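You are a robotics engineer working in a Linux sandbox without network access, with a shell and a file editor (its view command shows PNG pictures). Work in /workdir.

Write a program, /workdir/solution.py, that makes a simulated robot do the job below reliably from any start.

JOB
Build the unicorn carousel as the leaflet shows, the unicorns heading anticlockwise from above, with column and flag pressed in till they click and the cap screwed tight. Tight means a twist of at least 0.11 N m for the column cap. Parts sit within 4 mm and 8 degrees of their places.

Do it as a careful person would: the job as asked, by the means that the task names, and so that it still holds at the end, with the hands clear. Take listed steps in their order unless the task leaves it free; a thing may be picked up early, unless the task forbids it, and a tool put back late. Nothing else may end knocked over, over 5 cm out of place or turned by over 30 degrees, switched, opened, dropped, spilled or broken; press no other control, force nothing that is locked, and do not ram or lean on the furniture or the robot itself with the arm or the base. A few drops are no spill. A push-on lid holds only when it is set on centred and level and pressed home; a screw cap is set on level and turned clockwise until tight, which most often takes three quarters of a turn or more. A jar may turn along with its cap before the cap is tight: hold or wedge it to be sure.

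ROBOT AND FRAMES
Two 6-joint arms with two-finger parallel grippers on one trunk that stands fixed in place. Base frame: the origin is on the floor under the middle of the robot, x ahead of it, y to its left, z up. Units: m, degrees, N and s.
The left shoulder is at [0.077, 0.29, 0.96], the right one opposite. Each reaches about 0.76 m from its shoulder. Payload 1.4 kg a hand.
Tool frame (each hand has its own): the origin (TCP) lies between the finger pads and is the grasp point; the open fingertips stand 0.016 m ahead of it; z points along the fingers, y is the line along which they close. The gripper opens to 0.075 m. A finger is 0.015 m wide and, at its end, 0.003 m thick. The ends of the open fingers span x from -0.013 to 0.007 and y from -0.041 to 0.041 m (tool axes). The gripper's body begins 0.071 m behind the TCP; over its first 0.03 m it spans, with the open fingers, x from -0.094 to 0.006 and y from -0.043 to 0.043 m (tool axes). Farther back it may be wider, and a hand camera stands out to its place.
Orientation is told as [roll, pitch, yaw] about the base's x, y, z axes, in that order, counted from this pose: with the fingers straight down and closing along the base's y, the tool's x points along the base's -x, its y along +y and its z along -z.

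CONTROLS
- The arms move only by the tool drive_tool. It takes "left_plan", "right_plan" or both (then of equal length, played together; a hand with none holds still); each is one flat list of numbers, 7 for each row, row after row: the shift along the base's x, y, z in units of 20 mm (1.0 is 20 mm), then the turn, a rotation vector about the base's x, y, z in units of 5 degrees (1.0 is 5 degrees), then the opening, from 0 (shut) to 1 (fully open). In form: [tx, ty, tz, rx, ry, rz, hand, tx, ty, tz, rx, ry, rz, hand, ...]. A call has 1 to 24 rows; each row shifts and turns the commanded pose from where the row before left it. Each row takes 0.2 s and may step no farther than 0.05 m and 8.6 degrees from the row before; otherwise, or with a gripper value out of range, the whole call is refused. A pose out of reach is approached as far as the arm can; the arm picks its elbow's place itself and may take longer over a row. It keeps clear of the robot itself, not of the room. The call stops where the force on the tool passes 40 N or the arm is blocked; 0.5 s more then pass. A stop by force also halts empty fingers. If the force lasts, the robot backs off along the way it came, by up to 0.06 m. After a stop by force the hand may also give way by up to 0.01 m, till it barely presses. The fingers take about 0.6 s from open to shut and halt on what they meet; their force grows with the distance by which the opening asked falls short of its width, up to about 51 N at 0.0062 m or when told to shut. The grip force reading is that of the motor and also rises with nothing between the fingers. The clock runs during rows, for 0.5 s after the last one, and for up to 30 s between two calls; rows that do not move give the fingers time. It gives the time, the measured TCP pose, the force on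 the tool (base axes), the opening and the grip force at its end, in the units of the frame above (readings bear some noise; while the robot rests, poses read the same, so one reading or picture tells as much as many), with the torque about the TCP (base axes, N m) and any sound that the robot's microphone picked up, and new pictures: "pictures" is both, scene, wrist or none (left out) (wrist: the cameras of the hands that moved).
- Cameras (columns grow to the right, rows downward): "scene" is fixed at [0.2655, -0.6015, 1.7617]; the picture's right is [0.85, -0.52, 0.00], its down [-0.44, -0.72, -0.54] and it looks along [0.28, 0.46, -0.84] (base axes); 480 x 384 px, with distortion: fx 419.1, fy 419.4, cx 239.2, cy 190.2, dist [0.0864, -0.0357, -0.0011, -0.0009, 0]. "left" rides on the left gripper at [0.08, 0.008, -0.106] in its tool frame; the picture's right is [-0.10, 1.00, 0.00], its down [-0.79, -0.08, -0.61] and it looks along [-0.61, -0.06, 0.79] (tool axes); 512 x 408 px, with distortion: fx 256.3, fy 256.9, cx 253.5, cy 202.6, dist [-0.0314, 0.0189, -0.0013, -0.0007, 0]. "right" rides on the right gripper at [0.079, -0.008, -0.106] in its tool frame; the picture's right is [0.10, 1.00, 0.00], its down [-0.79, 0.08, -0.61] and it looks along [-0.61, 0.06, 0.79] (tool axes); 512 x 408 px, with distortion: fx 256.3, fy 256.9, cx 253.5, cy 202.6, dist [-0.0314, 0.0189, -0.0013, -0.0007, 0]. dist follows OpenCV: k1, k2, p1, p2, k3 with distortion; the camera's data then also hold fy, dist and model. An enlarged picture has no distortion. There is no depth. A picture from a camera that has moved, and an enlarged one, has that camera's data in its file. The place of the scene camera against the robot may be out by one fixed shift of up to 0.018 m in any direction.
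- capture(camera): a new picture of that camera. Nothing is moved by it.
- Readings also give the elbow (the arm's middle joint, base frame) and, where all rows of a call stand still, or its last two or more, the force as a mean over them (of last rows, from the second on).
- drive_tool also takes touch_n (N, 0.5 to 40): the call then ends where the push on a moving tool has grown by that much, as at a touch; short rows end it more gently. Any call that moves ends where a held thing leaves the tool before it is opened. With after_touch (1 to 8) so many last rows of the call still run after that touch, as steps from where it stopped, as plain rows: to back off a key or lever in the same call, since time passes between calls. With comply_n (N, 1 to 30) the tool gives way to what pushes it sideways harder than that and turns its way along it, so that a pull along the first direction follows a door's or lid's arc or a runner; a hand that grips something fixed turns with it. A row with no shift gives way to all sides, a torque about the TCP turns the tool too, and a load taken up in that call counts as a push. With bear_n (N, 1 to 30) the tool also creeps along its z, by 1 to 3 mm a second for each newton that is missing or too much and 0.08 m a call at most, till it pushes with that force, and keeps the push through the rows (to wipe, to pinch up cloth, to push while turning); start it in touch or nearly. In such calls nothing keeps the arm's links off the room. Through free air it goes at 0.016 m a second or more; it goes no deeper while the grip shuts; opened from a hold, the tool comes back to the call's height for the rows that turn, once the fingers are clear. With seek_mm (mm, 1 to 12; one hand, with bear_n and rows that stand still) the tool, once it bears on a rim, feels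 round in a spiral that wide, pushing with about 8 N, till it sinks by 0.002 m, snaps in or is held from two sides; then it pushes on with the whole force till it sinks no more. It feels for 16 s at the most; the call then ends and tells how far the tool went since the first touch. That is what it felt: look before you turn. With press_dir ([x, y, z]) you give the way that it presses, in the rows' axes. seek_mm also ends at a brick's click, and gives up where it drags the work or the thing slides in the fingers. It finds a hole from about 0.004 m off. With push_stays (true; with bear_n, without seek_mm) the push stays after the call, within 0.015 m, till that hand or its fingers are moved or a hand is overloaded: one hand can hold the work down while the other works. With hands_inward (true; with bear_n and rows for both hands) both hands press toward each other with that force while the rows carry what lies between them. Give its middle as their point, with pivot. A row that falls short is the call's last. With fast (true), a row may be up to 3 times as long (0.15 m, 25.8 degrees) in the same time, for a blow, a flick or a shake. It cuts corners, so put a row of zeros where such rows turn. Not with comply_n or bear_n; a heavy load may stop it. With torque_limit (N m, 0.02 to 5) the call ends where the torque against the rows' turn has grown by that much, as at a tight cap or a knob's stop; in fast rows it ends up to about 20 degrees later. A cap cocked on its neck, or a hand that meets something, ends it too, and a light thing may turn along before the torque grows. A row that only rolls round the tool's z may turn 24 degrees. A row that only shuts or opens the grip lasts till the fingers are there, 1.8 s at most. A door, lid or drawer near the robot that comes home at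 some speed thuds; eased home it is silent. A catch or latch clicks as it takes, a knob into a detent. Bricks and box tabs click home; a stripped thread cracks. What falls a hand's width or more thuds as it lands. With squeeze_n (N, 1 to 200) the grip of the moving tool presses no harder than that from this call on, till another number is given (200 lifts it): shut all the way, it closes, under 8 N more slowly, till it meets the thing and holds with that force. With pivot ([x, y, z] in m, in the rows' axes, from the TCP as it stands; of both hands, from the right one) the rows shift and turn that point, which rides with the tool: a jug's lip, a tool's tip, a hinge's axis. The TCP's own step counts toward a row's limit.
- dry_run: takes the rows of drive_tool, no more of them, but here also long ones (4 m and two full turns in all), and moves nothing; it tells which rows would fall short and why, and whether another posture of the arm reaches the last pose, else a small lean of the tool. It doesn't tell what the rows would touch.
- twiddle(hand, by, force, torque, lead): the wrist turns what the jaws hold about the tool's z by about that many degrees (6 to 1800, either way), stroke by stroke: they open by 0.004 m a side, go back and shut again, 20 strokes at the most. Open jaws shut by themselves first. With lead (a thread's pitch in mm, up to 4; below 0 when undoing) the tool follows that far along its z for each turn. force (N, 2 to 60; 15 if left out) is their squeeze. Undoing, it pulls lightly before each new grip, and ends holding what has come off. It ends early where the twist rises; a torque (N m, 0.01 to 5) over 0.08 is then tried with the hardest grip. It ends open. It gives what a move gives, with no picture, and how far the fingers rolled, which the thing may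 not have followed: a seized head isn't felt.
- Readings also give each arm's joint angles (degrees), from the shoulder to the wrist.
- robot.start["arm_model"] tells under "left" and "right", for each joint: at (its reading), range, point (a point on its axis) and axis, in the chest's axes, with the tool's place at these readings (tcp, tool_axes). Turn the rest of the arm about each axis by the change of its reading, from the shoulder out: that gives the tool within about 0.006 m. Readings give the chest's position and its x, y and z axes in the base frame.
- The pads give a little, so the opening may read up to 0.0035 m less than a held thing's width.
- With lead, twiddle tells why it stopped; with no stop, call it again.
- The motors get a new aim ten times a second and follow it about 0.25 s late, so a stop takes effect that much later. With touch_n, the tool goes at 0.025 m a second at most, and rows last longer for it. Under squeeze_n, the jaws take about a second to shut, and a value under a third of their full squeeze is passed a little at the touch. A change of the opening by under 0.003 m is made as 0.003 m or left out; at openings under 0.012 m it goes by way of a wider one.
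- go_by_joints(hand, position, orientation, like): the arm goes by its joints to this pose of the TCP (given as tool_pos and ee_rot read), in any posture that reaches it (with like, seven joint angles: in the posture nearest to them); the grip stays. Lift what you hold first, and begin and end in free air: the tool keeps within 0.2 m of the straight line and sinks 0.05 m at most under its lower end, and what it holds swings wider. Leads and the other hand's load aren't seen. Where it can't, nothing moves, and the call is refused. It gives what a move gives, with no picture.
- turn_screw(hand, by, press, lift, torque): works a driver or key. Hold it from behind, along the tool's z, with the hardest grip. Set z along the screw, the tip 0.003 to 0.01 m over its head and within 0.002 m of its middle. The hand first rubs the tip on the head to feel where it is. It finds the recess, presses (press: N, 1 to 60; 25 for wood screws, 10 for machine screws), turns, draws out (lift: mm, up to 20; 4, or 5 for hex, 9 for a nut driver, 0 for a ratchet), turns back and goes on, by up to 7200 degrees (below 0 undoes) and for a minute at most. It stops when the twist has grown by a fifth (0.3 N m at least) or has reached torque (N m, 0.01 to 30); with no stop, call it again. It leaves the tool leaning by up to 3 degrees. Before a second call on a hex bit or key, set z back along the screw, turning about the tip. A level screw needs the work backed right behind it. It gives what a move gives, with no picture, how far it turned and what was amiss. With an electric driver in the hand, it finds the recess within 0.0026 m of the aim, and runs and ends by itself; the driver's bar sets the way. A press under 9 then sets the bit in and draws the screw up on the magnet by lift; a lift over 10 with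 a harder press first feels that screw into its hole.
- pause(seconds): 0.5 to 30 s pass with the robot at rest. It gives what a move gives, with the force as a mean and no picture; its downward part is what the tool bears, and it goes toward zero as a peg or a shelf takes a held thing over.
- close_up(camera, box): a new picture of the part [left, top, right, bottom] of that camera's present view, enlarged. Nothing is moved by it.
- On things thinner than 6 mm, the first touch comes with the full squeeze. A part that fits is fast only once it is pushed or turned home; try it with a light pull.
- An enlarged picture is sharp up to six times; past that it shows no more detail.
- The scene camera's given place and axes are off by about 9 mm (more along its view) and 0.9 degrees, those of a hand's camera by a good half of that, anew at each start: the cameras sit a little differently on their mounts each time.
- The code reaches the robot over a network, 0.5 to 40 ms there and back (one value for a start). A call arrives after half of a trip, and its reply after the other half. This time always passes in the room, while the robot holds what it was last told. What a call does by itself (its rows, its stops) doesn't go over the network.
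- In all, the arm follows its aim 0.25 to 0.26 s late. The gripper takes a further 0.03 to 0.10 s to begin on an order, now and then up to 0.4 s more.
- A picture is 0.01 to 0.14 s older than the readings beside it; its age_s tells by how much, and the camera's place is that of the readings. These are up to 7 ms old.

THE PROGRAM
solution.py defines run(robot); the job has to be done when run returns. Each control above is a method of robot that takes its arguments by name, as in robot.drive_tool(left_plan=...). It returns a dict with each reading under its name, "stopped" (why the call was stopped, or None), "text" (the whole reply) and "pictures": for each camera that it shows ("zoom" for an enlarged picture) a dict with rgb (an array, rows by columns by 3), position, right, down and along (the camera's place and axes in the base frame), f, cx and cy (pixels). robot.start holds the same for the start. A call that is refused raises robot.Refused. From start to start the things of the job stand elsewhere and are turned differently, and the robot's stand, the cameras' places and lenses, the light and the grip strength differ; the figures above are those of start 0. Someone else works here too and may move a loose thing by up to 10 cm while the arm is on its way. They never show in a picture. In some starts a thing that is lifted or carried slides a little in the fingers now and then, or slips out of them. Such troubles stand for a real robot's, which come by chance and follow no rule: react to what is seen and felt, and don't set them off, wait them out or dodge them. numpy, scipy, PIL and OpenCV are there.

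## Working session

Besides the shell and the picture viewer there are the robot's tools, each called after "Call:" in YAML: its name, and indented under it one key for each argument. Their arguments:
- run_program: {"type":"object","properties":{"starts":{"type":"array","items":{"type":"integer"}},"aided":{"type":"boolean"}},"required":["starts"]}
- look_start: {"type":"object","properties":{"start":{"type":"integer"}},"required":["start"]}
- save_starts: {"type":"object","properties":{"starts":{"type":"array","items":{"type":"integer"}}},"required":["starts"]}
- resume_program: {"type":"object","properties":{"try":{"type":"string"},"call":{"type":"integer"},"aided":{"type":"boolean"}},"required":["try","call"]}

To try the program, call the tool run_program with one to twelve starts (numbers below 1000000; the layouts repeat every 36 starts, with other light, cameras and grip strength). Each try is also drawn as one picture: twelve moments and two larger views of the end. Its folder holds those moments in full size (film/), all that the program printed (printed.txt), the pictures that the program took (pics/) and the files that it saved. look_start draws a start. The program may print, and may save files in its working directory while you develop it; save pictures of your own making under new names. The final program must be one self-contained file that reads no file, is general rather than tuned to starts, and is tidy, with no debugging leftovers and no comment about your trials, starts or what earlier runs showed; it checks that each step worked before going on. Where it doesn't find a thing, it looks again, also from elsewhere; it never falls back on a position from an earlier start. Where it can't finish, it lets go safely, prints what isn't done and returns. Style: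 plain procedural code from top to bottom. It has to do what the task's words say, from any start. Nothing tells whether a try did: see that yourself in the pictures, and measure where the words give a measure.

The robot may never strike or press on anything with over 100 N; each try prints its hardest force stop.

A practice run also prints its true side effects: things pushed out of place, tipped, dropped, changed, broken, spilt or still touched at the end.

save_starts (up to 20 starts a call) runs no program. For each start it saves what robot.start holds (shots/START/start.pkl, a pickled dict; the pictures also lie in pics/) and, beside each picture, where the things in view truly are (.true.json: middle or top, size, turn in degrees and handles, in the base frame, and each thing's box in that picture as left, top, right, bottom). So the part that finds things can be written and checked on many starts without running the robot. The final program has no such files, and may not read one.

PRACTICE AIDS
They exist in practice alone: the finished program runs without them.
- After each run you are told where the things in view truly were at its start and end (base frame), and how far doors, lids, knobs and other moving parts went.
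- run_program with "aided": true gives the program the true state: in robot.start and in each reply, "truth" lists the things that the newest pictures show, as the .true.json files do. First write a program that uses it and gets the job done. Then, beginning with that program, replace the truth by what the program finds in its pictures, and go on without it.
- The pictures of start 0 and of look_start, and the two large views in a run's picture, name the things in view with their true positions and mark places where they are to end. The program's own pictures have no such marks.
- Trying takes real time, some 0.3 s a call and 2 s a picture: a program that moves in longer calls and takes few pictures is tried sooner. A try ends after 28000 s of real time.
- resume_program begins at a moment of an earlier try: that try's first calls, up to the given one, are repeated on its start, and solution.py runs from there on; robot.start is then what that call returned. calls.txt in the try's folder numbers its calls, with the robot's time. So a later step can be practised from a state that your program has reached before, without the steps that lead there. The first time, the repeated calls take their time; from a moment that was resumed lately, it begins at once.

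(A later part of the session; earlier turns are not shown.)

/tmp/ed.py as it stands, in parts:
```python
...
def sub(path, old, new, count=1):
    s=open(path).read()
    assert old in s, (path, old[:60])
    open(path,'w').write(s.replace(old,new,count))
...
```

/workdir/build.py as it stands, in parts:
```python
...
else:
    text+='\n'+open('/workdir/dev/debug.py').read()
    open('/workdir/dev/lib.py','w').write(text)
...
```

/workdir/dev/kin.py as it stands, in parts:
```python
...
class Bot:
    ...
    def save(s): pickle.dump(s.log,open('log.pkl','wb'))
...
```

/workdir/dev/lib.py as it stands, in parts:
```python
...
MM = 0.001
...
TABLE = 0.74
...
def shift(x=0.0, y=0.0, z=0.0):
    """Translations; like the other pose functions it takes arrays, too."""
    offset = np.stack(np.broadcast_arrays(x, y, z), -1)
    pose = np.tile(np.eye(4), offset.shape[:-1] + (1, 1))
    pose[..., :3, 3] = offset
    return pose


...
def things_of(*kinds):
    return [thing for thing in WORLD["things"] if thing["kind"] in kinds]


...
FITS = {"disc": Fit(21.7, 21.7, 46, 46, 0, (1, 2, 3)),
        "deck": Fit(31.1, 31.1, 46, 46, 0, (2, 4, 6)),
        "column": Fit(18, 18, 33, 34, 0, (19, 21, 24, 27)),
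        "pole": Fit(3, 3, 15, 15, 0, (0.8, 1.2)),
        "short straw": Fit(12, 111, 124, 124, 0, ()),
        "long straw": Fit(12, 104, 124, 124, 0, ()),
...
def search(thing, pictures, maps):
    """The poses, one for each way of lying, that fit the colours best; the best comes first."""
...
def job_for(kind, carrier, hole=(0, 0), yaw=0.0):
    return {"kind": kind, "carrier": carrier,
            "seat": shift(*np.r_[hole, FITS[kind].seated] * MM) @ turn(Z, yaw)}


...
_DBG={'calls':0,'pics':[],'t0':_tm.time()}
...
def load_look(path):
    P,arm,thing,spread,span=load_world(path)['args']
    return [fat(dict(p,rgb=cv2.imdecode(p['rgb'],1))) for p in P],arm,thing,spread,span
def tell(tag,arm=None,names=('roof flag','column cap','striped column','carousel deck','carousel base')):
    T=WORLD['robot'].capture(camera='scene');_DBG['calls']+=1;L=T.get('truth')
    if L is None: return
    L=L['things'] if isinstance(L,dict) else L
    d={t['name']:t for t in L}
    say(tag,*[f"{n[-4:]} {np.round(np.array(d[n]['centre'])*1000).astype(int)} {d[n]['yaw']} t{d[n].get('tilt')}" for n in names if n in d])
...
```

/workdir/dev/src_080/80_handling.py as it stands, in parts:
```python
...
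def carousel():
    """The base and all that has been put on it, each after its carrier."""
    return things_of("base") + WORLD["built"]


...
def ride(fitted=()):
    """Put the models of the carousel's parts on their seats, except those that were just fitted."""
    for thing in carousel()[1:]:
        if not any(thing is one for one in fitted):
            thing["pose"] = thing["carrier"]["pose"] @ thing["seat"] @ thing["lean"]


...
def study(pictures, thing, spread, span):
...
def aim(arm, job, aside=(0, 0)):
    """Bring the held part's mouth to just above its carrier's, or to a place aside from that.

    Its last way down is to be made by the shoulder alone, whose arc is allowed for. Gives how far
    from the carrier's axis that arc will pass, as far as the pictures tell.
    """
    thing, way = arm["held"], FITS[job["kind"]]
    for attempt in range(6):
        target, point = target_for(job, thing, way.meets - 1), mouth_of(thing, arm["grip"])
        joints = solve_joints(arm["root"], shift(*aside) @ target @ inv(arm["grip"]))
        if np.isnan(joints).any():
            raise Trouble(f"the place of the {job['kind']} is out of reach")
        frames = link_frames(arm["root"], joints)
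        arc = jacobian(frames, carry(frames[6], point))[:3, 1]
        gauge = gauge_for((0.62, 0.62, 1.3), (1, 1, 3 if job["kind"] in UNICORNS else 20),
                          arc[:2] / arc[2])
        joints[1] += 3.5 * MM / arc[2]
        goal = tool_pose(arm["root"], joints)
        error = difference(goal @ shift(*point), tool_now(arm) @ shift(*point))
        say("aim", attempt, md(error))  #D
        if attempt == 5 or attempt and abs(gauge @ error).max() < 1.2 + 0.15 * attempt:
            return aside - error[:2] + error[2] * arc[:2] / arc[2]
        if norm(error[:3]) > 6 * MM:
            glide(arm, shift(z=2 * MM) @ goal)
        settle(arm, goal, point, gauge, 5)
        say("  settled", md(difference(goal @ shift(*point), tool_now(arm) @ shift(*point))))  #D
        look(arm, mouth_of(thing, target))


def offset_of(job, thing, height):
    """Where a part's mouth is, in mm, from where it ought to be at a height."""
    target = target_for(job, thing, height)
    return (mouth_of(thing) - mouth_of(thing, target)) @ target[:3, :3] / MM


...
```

Call:
run_program:
  starts: [72,73,63,91]

```text
start 72: the program ran to its end; ended at 2368 s after 1177 calls; force stops 0; side effects: none; picture: runs/080_start72/film.png
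truly, at the start (base frame, m): carousel base middle [0.592, -0.027, 0.763], turned -73.0 degrees; bearing disc middle [0.679, -0.226, 0.754], turned -39.0 degrees; carousel deck middle [0.736, -0.44, 0.764], turned -144.0 degrees; carousel pole middle [0.544, -0.281, 0.811], turned -89.0 degrees; long straw middle [0.427, -0.12, 0.76], turned -94.0 degrees; foam unicorn middle [0.502, 0.33, 0.779], turned -175.0 degrees; carousel pole middle [0.545, -0.331, 0.811], turned -89.0 degrees; short straw middle [0.4, -0.39, 0.749], turned -148.0 degrees; foam unicorn middle [0.507, 0.28, 0.779], turned -175.0 degrees; carousel pole middle [0.546, -0.381, 0.811], turned -89.0 degrees; long straw middle [0.564, -0.197, 0.745], turned -1.0 degrees; foam unicorn middle [0.511, 0.23, 0.779], turned -175.0 degrees; carousel pole middle [0.547, -0.431, 0.811], turned -89.0 degrees; short straw middle [0.572, -0.488, 0.758], turned -89.0 degrees; foam unicorn middle [0.516, 0.18, 0.779], turned -175.0 degrees; striped canopy middle [0.682, 0.376, 0.775], turned -94.0 degrees
truly, at the end (base frame, m): carousel base middle [0.592, -0.027, 0.763], turned -74.0 degrees; bearing disc middle [0.592, -0.027, 0.767], turned -90.0 degrees; carousel deck middle [0.627, -0.258, 0.774], turned -101.0 degrees; carousel pole middle [0.582, -0.246, 0.829], turned -57.0 degrees; long straw middle [0.576, -0.247, 0.8], turned -113.0 degrees; foam unicorn middle [0.693, -0.264, 0.822], turned 72.0 degrees; carousel pole middle [0.625, -0.312, 0.824], turned -27.0 degrees; short straw middle [0.618, -0.313, 0.785], turned -53.0 degrees; foam unicorn middle [0.643, -0.202, 0.806], turned 171.0 degrees; carousel pole middle [0.647, -0.202, 0.82], turned -57.0 degrees; long straw middle [0.686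, -0.268, 0.786], turned -66.0 degrees; foam unicorn middle [0.583, -0.247, 0.836], turned -94.0 degrees; short straw middle [0.64, -0.203, 0.781], turned -96.0 degrees; foam unicorn middle [0.624, -0.313, 0.81], turned -16.0 degrees; striped canopy middle [0.656, -0.268, 0.895], turned 173.0 degrees; roof crown middle [0.498, 0.382, 0.757], turned 148.0 degrees
At 715 s: the column cannot be taken or pushed.
At 1825 s: the white unicorn is not in its place.
At 2002 s: the white unicorn is not to be found.
At 2260 s: the carousel is not as it was.
At 2296 s: the carousel is not as it was.
At 2307 s: the right arm was stopped.
At 2313 s: the right arm was stopped.
At 2318 s: the right arm was stopped.
At 2330 s: the carousel is not as it was.
At 2341 s: the carousel is not as it was.
At 2350 s: the carousel is not as it was.
At 2361 s: the carousel is not as it was.
Stopped, because the carousel is not as it was. Not done: the cap, screwing the cap tight, checking the unicorns' headings, the crown, the flag, checking the headings again.

start 73: the program ran to its end; ended at 2833 s after 1479 calls; force stops 0; side effects: none; picture: runs/080_start73/film.png
truly, at the start (base frame, m): carousel base middle [0.593, 0.006, 0.763], turned -85.0 degrees; bearing disc middle [0.621, -0.133, 0.745], turned -23.0 degrees; carousel deck middle [0.655, -0.438, 0.764], turned 18.0 degrees; carousel pole middle [0.527, -0.227, 0.811], turned -90.0 degrees; long straw middle [0.404, -0.315, 0.76], turned -60.0 degrees; foam unicorn middle [0.497, 0.406, 0.779], turned -174.0 degrees; carousel pole middle [0.527, -0.277, 0.811], turned -90.0 degrees; short straw middle [0.455, -0.072, 0.749], turned 165.0 degrees; foam unicorn middle [0.502, 0.357, 0.779],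 turned -174.0 degrees; carousel pole middle [0.527, -0.327, 0.811], turned -90.0 degrees; long straw middle [0.52, -0.465, 0.76], turned 158.0 degrees; foam unicorn middle [0.507, 0.307, 0.779], turned -174.0 degrees; carousel pole middle [0.527, -0.377, 0.811], turned -90.0 degrees; short straw middle [0.474, -0.235, 0.758], turned 52.0 degrees; foam unicorn middle [0.513, 0.257, 0.779], turned -174.0 degrees; striped canopy middle [0.666, 0.462, 0.775], turned 3.0 degrees
truly, at the end (base frame, m): carousel base middle [0.594, 0.027, 0.763], turned -87.0 degrees; bearing disc middle [0.594, 0.026, 0.767], turned -68.0 degrees; carousel deck middle [0.726, -0.034, 0.755], turned -155.0 degrees; long straw middle [0.749, -0.085, 0.775], turned 26.0 degrees; foam unicorn middle [0.7, 0.016, 0.811], turned -151.0 degrees; carousel pole middle [0.749, -0.085, 0.805], turned 160.0 degrees; short straw middle [0.676, -0.059, 0.765], turned -101.0 degrees; foam unicorn middle [0.776, -0.01, 0.79], turned 151.0 degrees; long straw middle [0.701, 0.017, 0.775], turned -61.0 degrees; foam unicorn middle [0.75, -0.084, 0.811], turned 23.0 degrees; carousel pole middle [0.679, -0.06, 0.805], turned 70.0 degrees; foam unicorn middle [0.679, -0.06, 0.791], turned -34.0 degrees; striped canopy middle [0.732, -0.015, 0.88], turned -147.0 degrees; roof crown middle [0.699, 0.217, 0.761], turned 2.0 degrees; striped column middle [0.73, -0.022, 0.84], turned 49.0 degrees; column cap middle [0.735, -0.008, 0.926], turned -16.0 degrees
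At 914 s: the pole does not go on.
At 1241 s: the long straw is not in its place.
At 1661 s: the canopy is not in its place.
At 1930 s: the carousel is not as it was.
At 1961 s: the carousel is not as it was.
At 1976 s: the right arm was stopped.
At 2202 s: the cap is not to be found.
At 2396 s: the cap is not to be found.
At 2410 s: the carousel is not as it was.
At 2496 s: the cap is not where it was.
At 2637 s: the cap is not to be found.
At 2826 s: the cap is not to be found.
Stopped, because the cap is not to be found. Not done: the cap, screwing the cap tight, checking the unicorns' headings, the crown, the flag, checking the headings again.

start 63: the program ran to its end; ended at 2215 s after 1223 calls; force stops 0; side effects: none; picture: runs/080_start63/film.png
truly, at the start (base frame, m): carousel base middle [0.576, 0.016, 0.763], turned -99.0 degrees; bearing disc middle [0.488, -0.509, 0.745], turned -131.0 degrees; carousel deck middle [0.622, -0.439, 0.764], turned 89.0 degrees; carousel pole middle [0.477, -0.227, 0.811], turned -90.0 degrees; long straw middle [0.375, -0.238, 0.76], turned -119.0 degrees; foam unicorn middle [0.446, 0.425, 0.779], turned -180.0 degrees; carousel pole middle [0.477, -0.277, 0.811], turned -90.0 degrees; short straw middle [0.542, -0.17, 0.758], turned 133.0 degrees; foam unicorn middle [0.446, 0.375, 0.779], turned -180.0 degrees; carousel pole middle [0.477, -0.327, 0.811], turned -90.0 degrees; long straw middle [0.381, -0.019, 0.76], turned 74.0 degrees; foam unicorn middle [0.446, 0.325, 0.779], turned -180.0 degrees; carousel pole middle [0.477, -0.377, 0.811], turned -90.0 degrees; short straw middle [0.501, -0.45, 0.749], turned 50.0 degrees; foam unicorn middle [0.446, 0.275, 0.779], turned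 -180.0 degrees; striped canopy middle [0.614, 0.401, 0.777], turned 101.0 degrees
truly, at the end (base frame, m): carousel base middle [0.578, 0.012, 0.763], turned -99.0 degrees; carousel deck middle [0.578, 0.012, 0.787], turned -55.0 degrees; carousel pole middle [0.624, 0.044, 0.837], turned 124.0 degrees; long straw middle [0.624, 0.044, 0.807], turned -58.0 degrees; foam unicorn middle [0.623, 0.045, 0.843], turned 125.0 degrees; carousel pole middle [0.609, -0.034, 0.837], turned 178.0 degrees; short straw middle [0.609, -0.034, 0.796], turned -110.0 degrees; foam unicorn middle [0.546, 0.058, 0.822], turned -141.0 degrees; carousel pole middle [0.546, 0.059, 0.837], turned -157.0 degrees; long straw middle [0.532, -0.019, 0.807], turned -135.0 degrees; foam unicorn middle [0.532, -0.02, 0.843], turned -52.0 degrees; carousel pole middle [0.532, -0.019, 0.837], turned 39.0 degrees; short straw middle [0.546, 0.059, 0.796], turned -132.0 degrees; foam unicorn middle [0.61, -0.033, 0.822], turned 36.0 degrees; striped canopy middle [0.577, 0.012, 0.909], turned 96.0 degrees; roof crown middle [0.577, 0.013, 0.937], turned 54.0 degrees
The carousel is built.

start 91: the program ran to its end; ended at 2507 s after 1312 calls; force stops 0; side effects: none; picture: runs/080_start91/film.png
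truly, at the start (base frame, m): carousel base middle [0.561, -0.002, 0.763], turned -92.0 degrees; bearing disc middle [0.419, 0.052, 0.745], turned 13.0 degrees; carousel deck middle [0.687, -0.393, 0.764], turned 159.0 degrees; carousel pole middle [0.488, -0.226, 0.811], turned -92.0 degrees; long straw middle [0.674, -0.228, 0.769], turned 45.0 degrees; foam unicorn middle [0.458, 0.408, 0.779], turned -174.0 degrees; carousel pole middle [0.486, -0.276, 0.811], turned -92.0 degrees; short straw middle [0.45, -0.388, 0.758], turned -63.0 degrees; foam unicorn middle [0.463, 0.358, 0.779], turned -174.0 degrees; carousel pole middle [0.484, -0.326, 0.811], turned -92.0 degrees; long straw middle [0.355, -0.098, 0.76], turned -127.0 degrees; foam unicorn middle [0.469, 0.309, 0.779], turned -174.0 degrees; carousel pole middle [0.481, -0.376, 0.811], turned -92.0 degrees; short straw middle [0.491, -0.416, 0.758], turned -116.0 degrees; foam unicorn middle [0.474, 0.259, 0.779], turned -174.0 degrees; striped canopy middle [0.625, 0.403, 0.777], turned -12.0 degrees
truly, at the end (base frame, m): carousel base middle [0.563, -0.001, 0.763], turned -93.0 degrees; bearing disc middle [0.563, -0.001, 0.767], turned -76.0 degrees; carousel deck middle [0.563, -0.001, 0.787], turned -83.0 degrees; carousel pole middle [0.569, -0.057, 0.837], turned 53.0 degrees; long straw middle [0.557, 0.054, 0.807], turned 178.0 degrees; foam unicorn middle [0.556, 0.054, 0.843], turned -169.0 degrees; short straw middle [0.619, 0.005, 0.796], turned 94.0 degrees; foam unicorn middle [0.618, 0.006, 0.822], turned 96.0 degrees; carousel pole middle [0.508, -0.007, 0.837], turned -8.0 degrees; long straw middle [0.57, -0.057, 0.807], turned 46.0 degrees; foam unicorn middle [0.571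, -0.057, 0.843], turned 10.0 degrees; carousel pole middle [0.557, 0.054, 0.837], turned 141.0 degrees; short straw middle [0.508, -0.007, 0.796], turned -31.0 degrees; foam unicorn middle [0.508, -0.008, 0.822], turned -81.0 degrees; striped canopy middle [0.563, -0.001, 0.909], turned -87.0 degrees; roof crown middle [0.563, -0.001, 0.937], turned -125.0 degrees
At 546 s: the column is not where it was.
At 1588 s: the white unicorn is not in its place.
At 1618 s: the white unicorn is not where it was.
At 1649 s: the white unicorn is not where it was.
At 1677 s: the white unicorn is not where it was.
At 1705 s: the white unicorn is not where it was.
At 1736 s: the white unicorn is not where it was.
At 1772 s: the white unicorn is not where it was.
The carousel is built.
```

```bash
cd /workdir; ls runs/080_start72 runs/080_start72/film; for s in 72 73; do echo == $s; head -3 runs/080_start$s/calls.txt | cut -c1-200; done; awk '{print}' runs/080_start72/calls.txt | grep -n "" | sed -n '1085,1150p' | cut -c1-170
```

```text
runs/080_start72:
calls.txt
film
film.png
pics
printed.txt
solution.py

runs/080_start72/film:
00_0s.png
01_57s.png
02_114s.png
03_213s.png
04_340s.png
05_533s.png
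06_790s.png
07_980s.png
08_1207s.png
09_1564s.png
10_1934s.png
11_2368s.png
== 72
1 2.7 s drive_tool
2 5.0 s drive_tool
3 8.8 s drive_tool
== 73
1 2.3 s drive_tool
2 4.9 s drive_tool
3 8.8 s drive_tool
1085:1085 2182.6 s close_up
1086:1086 2184.6 s drive_tool
1087:1087 2186.7 s drive_tool
1088:1088 2186.7 s close_up
1089:1089 2186.8 s close_up
1090:1090 2192.2 s drive_tool
1091:1091 2193.5 s drive_tool
1092:1092 2198.7 s drive_tool
1093:1093 2198.7 s close_up
1094:1094 2200.6 s drive_tool
1095:1095 2202.8 s drive_tool
1096:1096 2204.8 s drive_tool
1097:1097 2207.0 s drive_tool
1098:1098 2209.3 s drive_tool
1099:1099 2211.4 s drive_tool
1100:1100 2215.7 s drive_tool
1101:1101 2221.2 s drive_tool
1102:1102 2221.8 s drive_tool
1103:1103 2221.8 s close_up
1104:1104 2221.9 s close_up
1105:1105 2224.3 s drive_tool
1106:1106 2226.4 s drive_tool
1107:1107 2228.5 s drive_tool
1108:1108 2230.4 s drive_tool
1109:1109 2232.3 s drive_tool
1110:1110 2232.3 s close_up
1111:1111 2232.3 s close_up
1112:1112 2234.2 s drive_tool
1113:1113 2236.4 s drive_tool
1114:1114 2238.3 s drive_tool
1115:1115 2240.4 s drive_tool
1116:1116 2242.5 s drive_tool
1117:1117 2244.4 s drive_tool
1118:1118 2244.4 s close_up
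1119:1119 2244.4 s close_up
1120:1120 2246.7 s drive_tool
1121:1121 2248.6 s drive_tool
1122:1122 2250.7 s drive_tool
1123:1123 2250.7 s close_up
1124:1124 2250.7 s close_up
1125:1125 2253.3 s drive_tool
1126:1126 2255.4 s drive_tool
1127:1127 2257.3 s drive_tool
1128:1128 2257.3 s close_up
1129:1129 2257.3 s close_up
1130:1130 2260.1 s drive_tool
1131:1131 2260.1 s close_up
1132:1132 2260.1 s close_up
1133:1133 2263.0 s drive_tool
1134:1134 2266.3 s drive_tool
1135:1135 2268.7 s drive_tool
1136:1136 2268.7 s close_up
1137:1137 2273.8 s drive_tool
1138:1138 2273.8 s close_up
1139:1139 2281.0 s drive_tool
1140:1140 2284.5 s drive_tool
1141:1141 2288.1 s drive_tool
1142:1142 2288.1 s close_up
1143:1143 2288.2 s close_up
1144:1144 2291.5 s drive_tool
1145:1145 2293.6 s drive_tool
1146:1146 2295.5 s drive_tool
1147:1147 2295.5 s close_up
1148:1148 2295.5 s close_up
1149:1149 2298.4 s drive_tool
1150:1150 2302.2 s drive_tool
```

View /workdir/runs/080_start72/film.png

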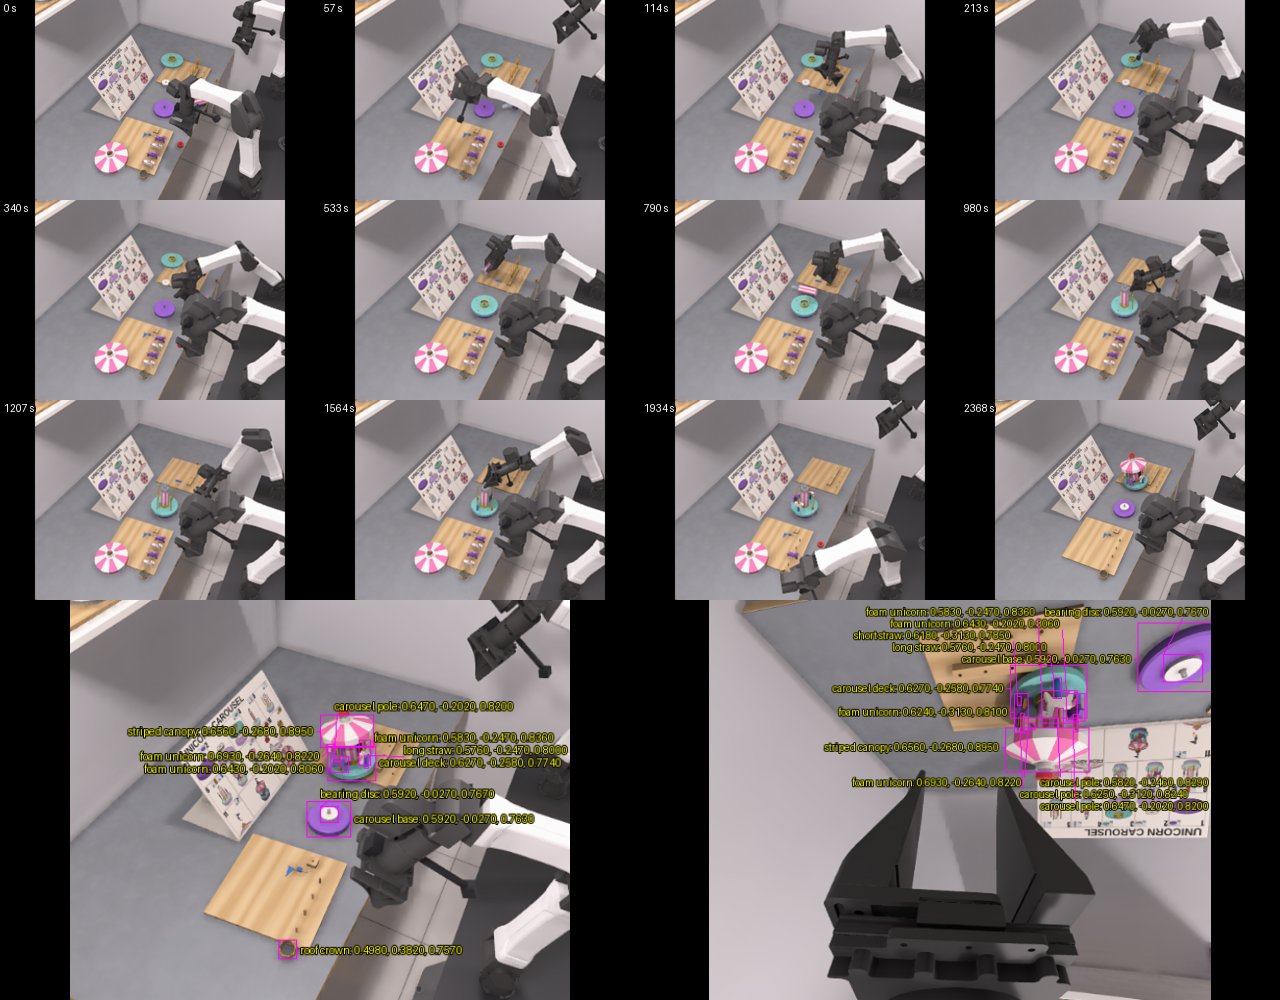

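```bash
cd /workdir; python3 - <<'E'
import glob,re,os
from PIL import Image, ImageDraw
for s,t0,t1 in ((72,2200,2275),(73,1850,1965)):
    calls=[l.split() for l in open(f'runs/080_start{s}/calls.txt')]
    cu=[c for c in calls if c[3] in('close_up','capture')]
    fs=sorted(glob.glob(f'runs/080_start{s}/pics/*.png'),key=lambda f:int(re.match(r'\d+',os.path.basename(f))[0]))
    fs=[f for f in fs if not os.path.basename(f).startswith('000')]
    print(len(cu),len(fs),fs[-1])
    sel=[(c,f) for c,f in zip(cu[::-1],fs[::-1]) if t0<float(c[1])<t1][::-1][-18:]
    im=Image.new('RGB',(6*300,3*240))
    for i,(c,f) in enumerate(sel):
        p=Image.open(f).convert('RGB');p.thumbnail((300,240));ImageDraw.Draw(p).text((2,2),f'{c[0]} {c[1]}',fill='yellow');im.paste(p,(i%6*300,i//6*240))
    im.save(f'/tmp/b{s}.png')
a=Image.new('RGB',(1800,1440));a.paste(Image.open('/tmp/b72.png'),(0,0));a.paste(Image.open('/tmp/b73.png'),(0,720));a.save('/tmp/a.png')
E
for r in runs/07[3489]_*; do awk '/PUT cap/{f=1} /screwing (left|right)/{f=0} f&&/engage|seat |ON |MISHAP|lower/' $r/log.txt | sed 's/aimed.*//; s/\[[0-9|]*\] //' | cut -c1-42 | tr '\n' ';' | cut -c1-330; echo " <$(basename $r)"; done; grep -n '"cap"' src/45_parts.py
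```

```text
401 401 runs/080_start72/pics/1245_zoom.png
585 585 runs/080_start73/pics/1549_zoom.png
 <073_start39
engage [ 0.01 -0.38 -2.21] ;engage [ 0.08 -0.06 -3.71] ;lower 0 -0.3 [-0.8  0.5 -0.3][-0.14  0.09 ;seat 0 [ 0.09  0.   -0.27];ON share 0.83 colours 0.97 of 0.96 [ 0.3  ;
 <073_start42
MISHAP the carousel is not as it was;MISHAP the carousel is not as it was;MISHAP the cap cannot be taken;engage [ 0.03 -0.13 -3.63] ;lower 0 -0.1 [ 0.5 -0.3 -0.1][ 0.36  0.26 ;seat 0 [-0.01 -0.07 -0.12];ON share 0.79 colours 0.97 of 0.97 [ 0.1 -;
 <073_start48
engage [-0.29  0.25 -2.97] ;lower 0 -0.0 [-0.3 -0.  -0. ][ 0.06 -0.27 ;seat 0 [-0.33  0.28 -0.08];ON share 0.85 colours 0.97 of 0.97 [0.4 0.;
 <073_start49
engage [ 0.41 -0.09 -1.92] ;engage [ 0.07  0.25 -3.65] ;lower 0 0.2 [-0.   0.3  0.2][ 0.01 -0.13  ;seat 0 [ 0.48 -0.03 -0.2 ];ON share 0.88 colours 0.97 of 0.97 [-1.1  ;
 <073_start53
engage [ 0.48 -0.26 -1.41] ;engage [-0.   -0.64 -3.72] ;lower 0 0.1 [-0.3  0.6  0.1][0.05 0.01 0. ;seat 0 [ 0.   -0.66 -0.22];ON share 0.85 colours 0.97 of 0.97 [-0.2  ;
 <073_start54
engage [ 0.32 -0.02 -3.71] ;lower 0 0.2 [0.2 0.2 0.2][ 0.1  -0.17  0. ;seat 0 [ 0.34  0.39 -0.32];ON share 0.85 colours 0.97 of 0.97 [-0.4 -;
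 <074_start20
engage [-1.24  0.19  0.49] ;engage [-0.34  0.22 -3.79] ;lower 0 -0.6 [ 0.1  0.  -0.6][-0.02  0.26 ;seat 0 [-0.44  0.28 -0.3 ];ON share 0.85 colours 0.97 of 0.92 [-1.3 -;
 <074_start21
 <074_start22
MISHAP the cap is not where it was;engage [ 0.15  0.51 -2.66] ;lower 0 0.6 [ 1.8 -1.3  0.6][-0.34 -0.04  ;seat 0 [-0.13  0.03 -0.21];ON share 0.85 colours 0.97 of 0.89 [-2.5  ;
 <074_start23
engage [ 0.95  0.41 -0.76] ;engage [ 0.48  0.63 -3.27] ;lower 0 0.7 [-0.4  0.6  0.7][-0.09  0.11  ;seat 0 [0.4  0.29 0.12];ON share 0.84 colours 0.97 of 0.97 [0.  1.;
 <074_start24
 <074_start25
MISHAP the carousel is not as it was;engage [-0.04 -0.1  -3.71] ;lower 0 -0.1 [ 0.6 -0.8 -0.1][ 0.07 -0.15 ;seat 0 [ 0.07 -0.02 -0.23];ON share 0.83 colours 0.97 of 0.97 [-1.1 -;
 <078_start26
engage [-0.22  0.98  0.13] ;engage [-0.67  1.56  0.01] ;engage [0.48 0.08 1.01] ;engage [0.16 0.38 1.  ] ;engage [ 0.1   0.21 -2.08] ;engage [-0.08 -1.26 -3.88] ;lower 0 0.3 [ 1.5 -0.3  0.3][ 0.08  0.09 -;seat 0 [-0.38 -0.23 -0.34];ON share 0.87 colours 0.97 of 0.97 [-0.3  ;
 <078_start27
engage [-0.04  0.08 -3.78] ;lower 0 0.0 [ 0.2 -0.   0. ][-0.07 -0.17  ;seat 0 [-0.1   0.13 -0.23];ON share 0.83 colours 0.97 of 0.96 [-0.2  ;
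 <078_start28
MISHAP the cap is not where it was;engage [-0.26 -0.19 -1.25] ;engage [ 0.06  0.08 -3.91] ;lower 0 -0.3 [-0.2  0.  -0.3][ 0.02 -0.07 ;seat 0 [ 0.04  0.05 -0.39];ON share 0.82 colours 0.97 of 0.98 [-0.4 -;
 <078_start29
 <078_start30
engage [ 0.21  0.38 -1.84] ;engage [ 0.18  0.16 -3.88] ;lower 0 -0.4 [ 0.   0.1 -0.4][0.14 0.16 0.;seat 0 [ 0.16  0.11 -0.41];ON share 0.80 colours 0.97 of 0.97 [0.6 0.;
 <078_start31
engage [0.01 0.38 0.77] ;engage [-0.04  0.13 -3.81] ;lower 0 0.0 [0.7 1.3 0. ][-0.11 -0.16  0.1;seat 0 [ 0.08  0.   -0.34];ON share 0.84 colours 0.97 of 0.96 [-0.8  ;
 <079_start32
engage [-0.28 -0.17 -3.82] ;lower 0 -0.2 [-0.1 -0.3 -0.2][ 0.06  0.03 ;seat 0 [-0.29 -0.19 -0.3 ];ON share 0.82 colours 0.97 of 0.97 [-0.8 -;
 <079_start33
engage [0.51 0.8  1.05] ;engage [ 0.49  0.95 -0.12] ;engage [0.74 0.05 0.92] ;engage [-0.3   0.09 -3.85] ;lower 0 0.2 [ 0.2 -0.7  0.2][ 0.09 -0.17 -;seat 0 [-0.27  0.09 -0.3 ];ON share 0.85 colours 0.97 of 0.97 [ 0.4  ;
 <079_start34
engage [0.6  0.54 0.  ] ;engage [ 0.46  0.35 -0.29] ;engage [-0.06  0.37 -2.84] ;lower 0 -0.3 [ 0.9 -0.2 -0.3][ 0.16 -0.09 ;seat 0 [-0.09  0.11 -0.37];ON share 0.83 colours 0.97 of 0.98 [-0.2  ;
 <079_start35
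engage [ 0.32  0.28 -0.51] ;engage [ 0.07 -0.23 -2.26] ;lower 0.0 3.4 [ 3.  -1.6  3.4][-0.26 -0.83;engage [-0.21 -0.57 -3.82];lower 0 -0.3 [ 0.5 -0.3 -0.3][ 0.02  0.01 ;seat 0 [-0.19 -0.54 -0.31];ON share 0.84 colours 0.97 of 0.97 [-2.1  ;
 <079_start66
engage [-0.18  0.55  0.76] ;engage [-0.31  0.26 -0.31] ;engage [ 0.24 -0.24 -1.16] ;engage [ 0.17  0.18 -3.83] ;lower 0 -0.4 [ 0.4  0.4 -0.4][-0.24  0.19 ;seat 0 [ 0.19  0.23 -0.2 ];ON share 0.83 colours 0.97 of 0.97 [-0.8 -;
 <079_start67
80:    "cap": joined(
147:         "cap": (32.2, 0, 12, 6),
154:THIN = ("column", "canopy", "cap", "crown")
169:        "cap": Fit(155.5, 155.5, 159, 159, 0, (0, 0.5, 1)),
173:ANCHORS = ("base", "deck", "column", "canopy", "cap")
175:LOOSENESS = {"pole": (0.4, (0.3, 0.3, 0.1)), "canopy": (0.5, 0.7), "cap": ((0.3, 0.3, 1.5), 0.5),
```

View /tmp/a.png

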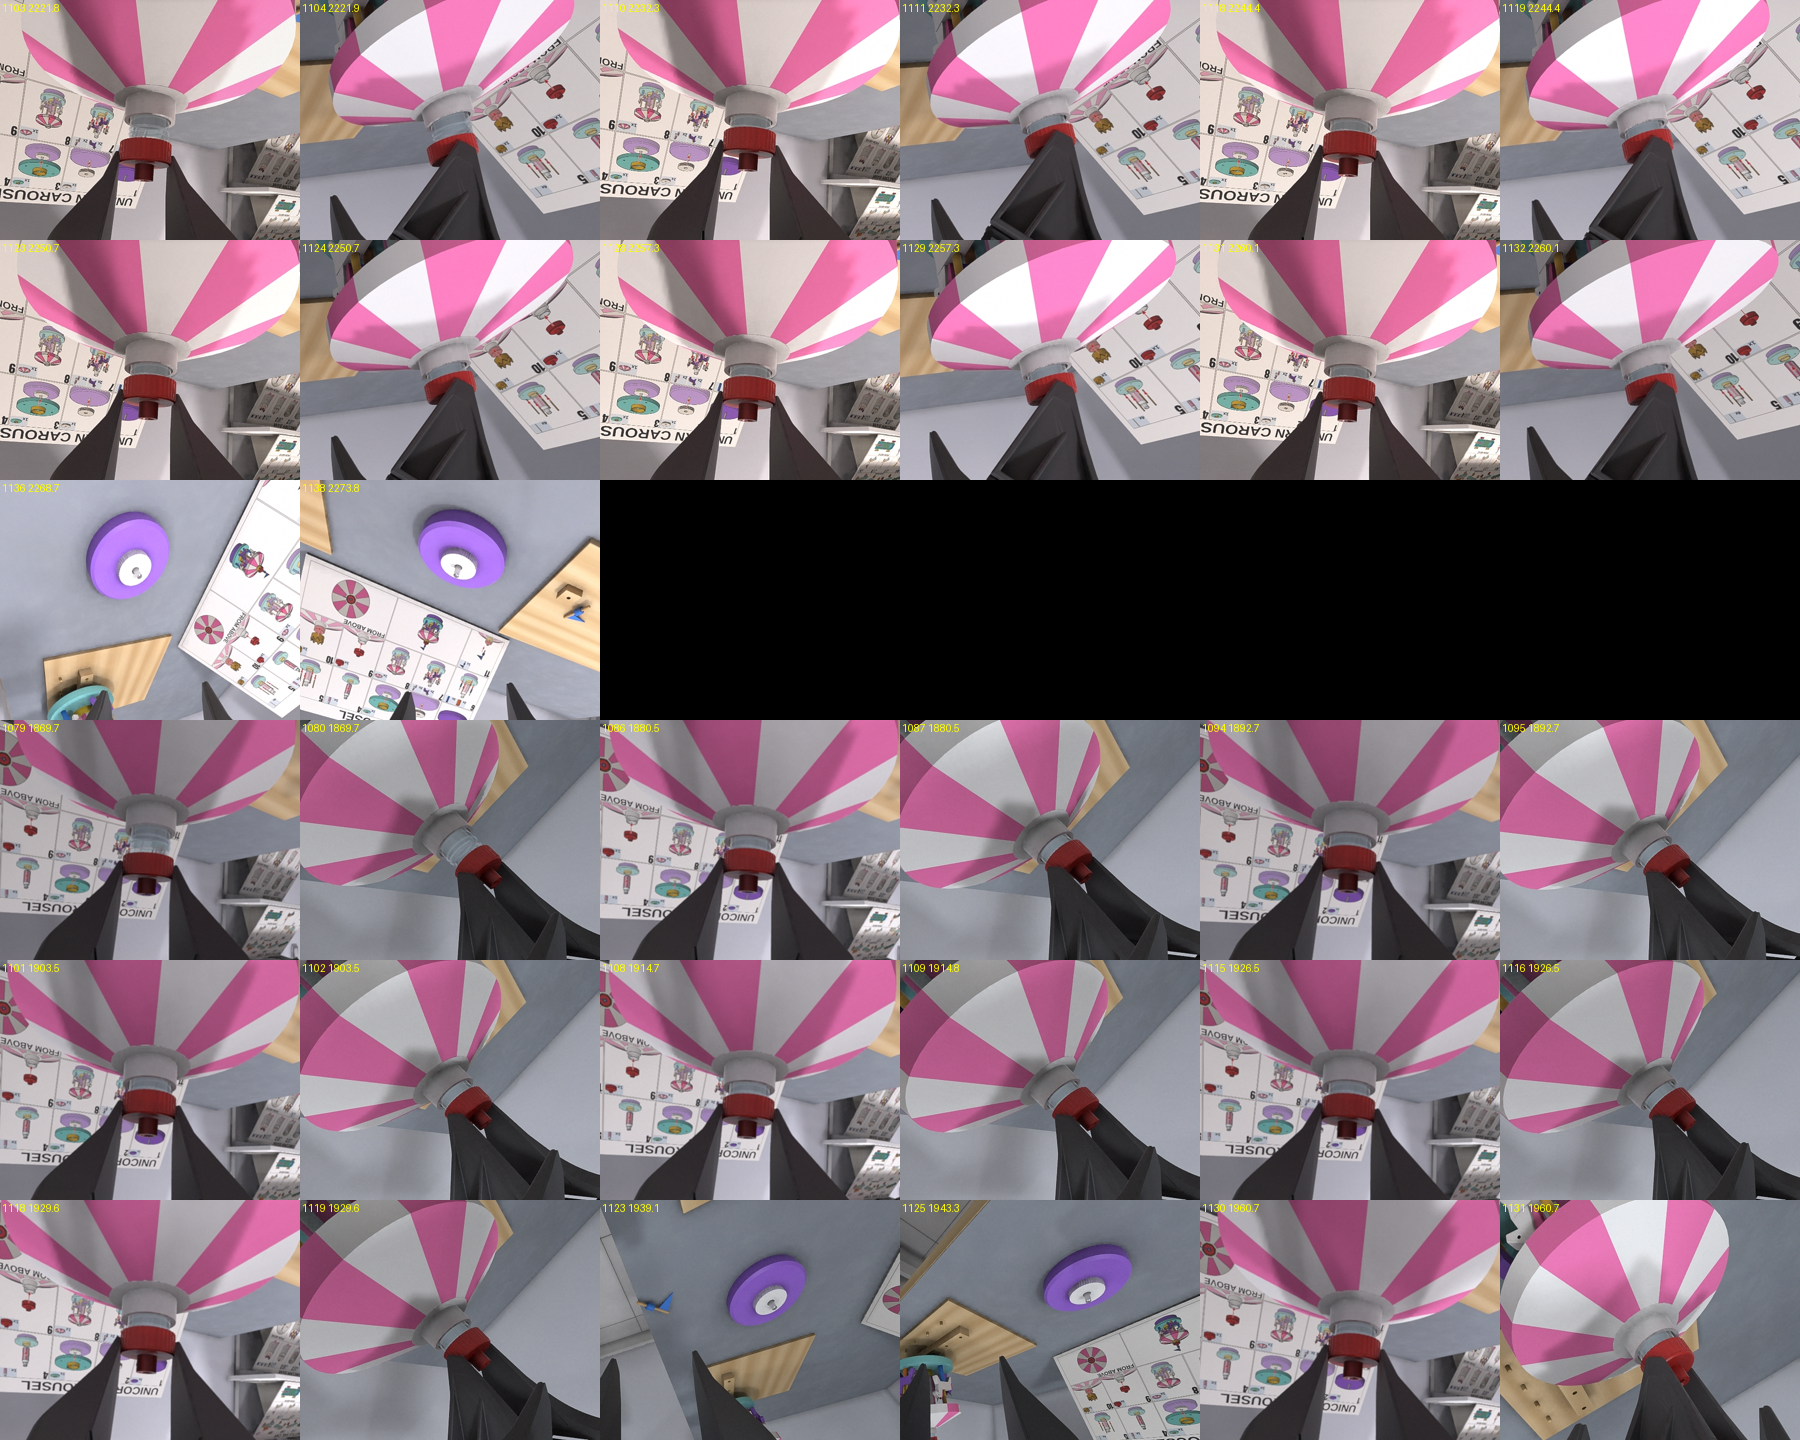

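```bash
cd /workdir; python3 - <<'E'
import sys
sys.path.insert(0,'/workdir/dev')
from ed import sub, func
sub('src/80_handling.py','''    from the carrier's axis that arc will pass, as far as the pictures tell.
    """
    thing, way = arm["held"], FITS[job["kind"]]
    for attempt in range(6):
''','''    from the carrier's axis that arc will pass, as far as the pictures tell. A cap that has dipped
    onto the neck is not raised again: it may hang in the thread and lift the deck off the base.
    """
    thing, way, base = arm["held"], FITS[job["kind"]], carousel()[0]
    for attempt in range(6):
        offset = offset_of(job, thing, way.meets)
        if job["kind"] == "cap" and offset[2] < -1 and norm(offset[:2]) < 4.2:
            base["pose"] = shift(*base["pose"][:2, 3], TABLE) @ base["pose"] @ inv(
                shift(*base["pose"][:3, 3]) @ np.eye(4)) @ np.eye(4)
            ride()
            return np.zeros(2)
''')
sub('src/80_handling.py','''            base["pose"] = shift(*base["pose"][:2, 3], TABLE) @ base["pose"] @ inv(
                shift(*base["pose"][:3, 3]) @ np.eye(4)) @ np.eye(4)
''','''            base["pose"] = shift(z=min(TABLE - base["pose"][2, 3], 0)) @ base["pose"]
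''')
E
./build.py lib; cat > dev/u10.py <<'E'
from lib import *
import lib, re
from lib import _DBG
_DBG['draw']=0;_DBG['looks']=0
L=open('/workdir/runs/079_start33/log.txt').read()
n=int(re.search(r'\[(\d+)\|\d+\] engage',L[L.index('PUT cap'):])[1])
P,arm,thing,spread,span=load_look(f'/workdir/runs/079_start33/looks/{n:04d}.pkl')
study(P,thing,spread,span); job=job_for('cap',things_of('column')[0])
up=shift(z=5*MM)
for t in carousel()+[thing]: t['pose']=up@t['pose']
print(thing['kind'],offset_of(job,thing,159),aim(arm,job),offset_of(job,thing,159),FITS['deck'])
E
./py u10.py | tail -1; ./build.py final && awk 'length>100' solution.py; python3 dev/unused.py; python3 -c "import ast;ast.parse(open('solution.py').read())"; diff dev/final_080.py solution.py; cp solution.py dev/final_081.py
```

```text
cap [-0.29 -0.19 -3.82] [0. 0.] [-0.59  0.55  2.04] Fit(seated=31.1, released=31.1, meets=46, clear=46, mouth=0, forces=(2, 4, 6))
unused ['_']
poor_sight undefined [] unused ['column']
2659c2659,2660
<     from the carrier's axis that arc will pass, as far as the pictures tell.
---
>     from the carrier's axis that arc will pass, as far as the pictures tell. A cap that has dipped
>     onto the neck is not raised again: it may hang in the thread and lift the deck off the base.
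2661c2662
<     thing, way = arm["held"], FITS[job["kind"]]
---
>     thing, way, base = arm["held"], FITS[job["kind"]], carousel()[0]
2662a2664,2668
>         offset = offset_of(job, thing, way.meets)
>         if job["kind"] == "cap" and offset[2] < -1 and norm(offset[:2]) < 4.2:
>             base["pose"] = shift(z=min(TABLE - base["pose"][2, 3], 0)) @ base["pose"]
>             ride()
>             return np.zeros(2)
```

```bash
cd /workdir; cmp solution.py dev/final_081.py && echo same; wc -l solution.py
```

```text
same
3555 solution.py
```

Call:
run_program:
  starts: [108,109]

```text
start 108: the program ran to its end; ended at 2053 s after 768 calls; force stops 0; side effects: merry column on the floor; picture: runs/081_start108/film.png
truly, at the start (base frame, m): carousel base middle [0.592, -0.027, 0.763], turned -73.0 degrees; bearing disc middle [0.679, -0.226, 0.754], turned -39.0 degrees; carousel deck middle [0.736, -0.44, 0.764], turned -144.0 degrees; carousel pole middle [0.544, -0.281, 0.811], turned -89.0 degrees; long straw middle [0.427, -0.119, 0.76], turned -94.0 degrees; foam unicorn middle [0.502, 0.33, 0.779], turned -175.0 degrees; carousel pole middle [0.545, -0.331, 0.811], turned -89.0 degrees; short straw middle [0.4, -0.39, 0.749], turned -148.0 degrees; foam unicorn middle [0.507, 0.28, 0.779], turned -175.0 degrees; carousel pole middle [0.546, -0.381, 0.811], turned -89.0 degrees; long straw middle [0.564, -0.197, 0.745], turned -1.0 degrees; foam unicorn middle [0.511, 0.23, 0.779], turned -175.0 degrees; carousel pole middle [0.547, -0.431, 0.811], turned -89.0 degrees; short straw middle [0.572, -0.487, 0.758], turned -89.0 degrees; foam unicorn middle [0.516, 0.181, 0.779], turned -175.0 degrees; striped canopy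 middle [0.682, 0.377, 0.775], turned -94.0 degrees
truly, at the end (base frame, m): carousel base middle [0.534, -0.071, 0.763], turned -71.0 degrees; carousel deck middle [0.534, -0.072, 0.787], turned -93.0 degrees; carousel pole middle [0.541, -0.282, 0.811], turned -89.0 degrees; long straw middle [0.427, -0.12, 0.76], turned -91.0 degrees; foam unicorn middle [0.502, 0.33, 0.779], turned -175.0 degrees; carousel pole middle [0.549, -0.331, 0.811], turned -85.0 degrees; short straw middle [0.4, -0.39, 0.749], turned -148.0 degrees; foam unicorn middle [0.507, 0.28, 0.779], turned -175.0 degrees; carousel pole middle [0.544, -0.381, 0.811], turned -88.0 degrees; long straw middle [0.661, -0.313, 0.754], turned 179.0 degrees; foam unicorn middle [0.511, 0.23, 0.779], turned -175.0 degrees; carousel pole middle [0.546, -0.431, 0.811], turned -88.0 degrees; short straw middle [0.571, -0.487, 0.758], turned -89.0 degrees; foam unicorn middle [0.516, 0.181, 0.779], turned -175.0 degrees; striped canopy middle [0.682, 0.377, 0.775], turned -94.0 degrees; roof crown middle [0.498, 0.382, 0.757], turned 149.0 degrees
At 831 s: the column cannot be taken.
At 1057 s: the column cannot be taken.
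At 1306 s: the column cannot be taken.
At 1523 s: the column cannot be taken.
At 1777 s: the column cannot be taken.
At 2025 s: a straight move is out of reach.
At 2025 s: a straight move is out of reach.
At 2025 s: a straight move is out of reach.
At 2025 s: a straight move is out of reach.
Stopped, because a straight move is out of reach. Not done: the column, the poles, the straws, the unicorns, the canopy, the cap, screwing the cap tight, checking the unicorns' headings, the crown, the flag, checking the headings again.

start 109: the program ran to its end; ended at 2500 s after 1318 calls; force stops 0; side effects: none; picture: runs/081_start109/film.png
truly, at the start (base frame, m): carousel base middle [0.593, 0.006, 0.763], turned -85.0 degrees; bearing disc middle [0.621, -0.133, 0.745], turned -23.0 degrees; carousel deck middle [0.655, -0.438, 0.764], turned 18.0 degrees; carousel pole middle [0.527, -0.227, 0.811], turned -90.0 degrees; long straw middle [0.404, -0.315, 0.76], turned -60.0 degrees; foam unicorn middle [0.497, 0.406, 0.779], turned -174.0 degrees; carousel pole middle [0.527, -0.277, 0.811], turned -90.0 degrees; short straw middle [0.455, -0.072, 0.749], turned 165.0 degrees; foam unicorn middle [0.502, 0.357, 0.779], turned -174.0 degrees; carousel pole middle [0.527, -0.327, 0.811], turned -90.0 degrees; long straw middle [0.52, -0.465, 0.76], turned 158.0 degrees; foam unicorn middle [0.507, 0.307, 0.779], turned -174.0 degrees; carousel pole middle [0.527, -0.377, 0.811], turned -90.0 degrees; short straw middle [0.474, -0.235, 0.758], turned 52.0 degrees; foam unicorn middle [0.513, 0.257, 0.779], turned -174.0 degrees; striped canopy middle [0.666, 0.462, 0.775], turned 3.0 degrees
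truly, at the end (base frame, m): carousel base middle [0.597, 0.005, 0.763], turned -85.0 degrees; carousel deck middle [0.597, 0.005, 0.787], turned -126.0 degrees; carousel pole middle [0.63, 0.05, 0.837], turned 143.0 degrees; long straw middle [0.63, 0.05, 0.807], turned 178.0 degrees; foam unicorn middle [0.63, 0.051, 0.843], turned 145.0 degrees; carousel pole middle [0.641, -0.03, 0.837], turned 159.0 degrees; short straw middle [0.642, -0.028, 0.796], turned -87.0 degrees; foam unicorn middle [0.552, 0.037, 0.822], turned -123.0 degrees; carousel pole middle [0.552, 0.038, 0.837], turned 130.0 degrees; long straw middle [0.564, -0.04, 0.807], turned -25.0 degrees; foam unicorn middle [0.564, -0.041, 0.843], turned -33.0 degrees; carousel pole middle [0.563, -0.04, 0.837], turned 39.0 degrees; short straw middle [0.552, 0.038, 0.796], turned -105.0 degrees; foam unicorn middle [0.642, -0.028, 0.822], turned 54.0 degrees; striped canopy middle [0.596, 0.005, 0.909], turned -41.0 degrees; roof crown middle [0.596, 0.005, 0.937], turned -53.0 degrees
At 1577 s: the canopy is not in its place.
At 1753 s: the canopy is not to be found.
At 2160 s: the screwing has bent the column in its catch.
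The carousel is built.
```

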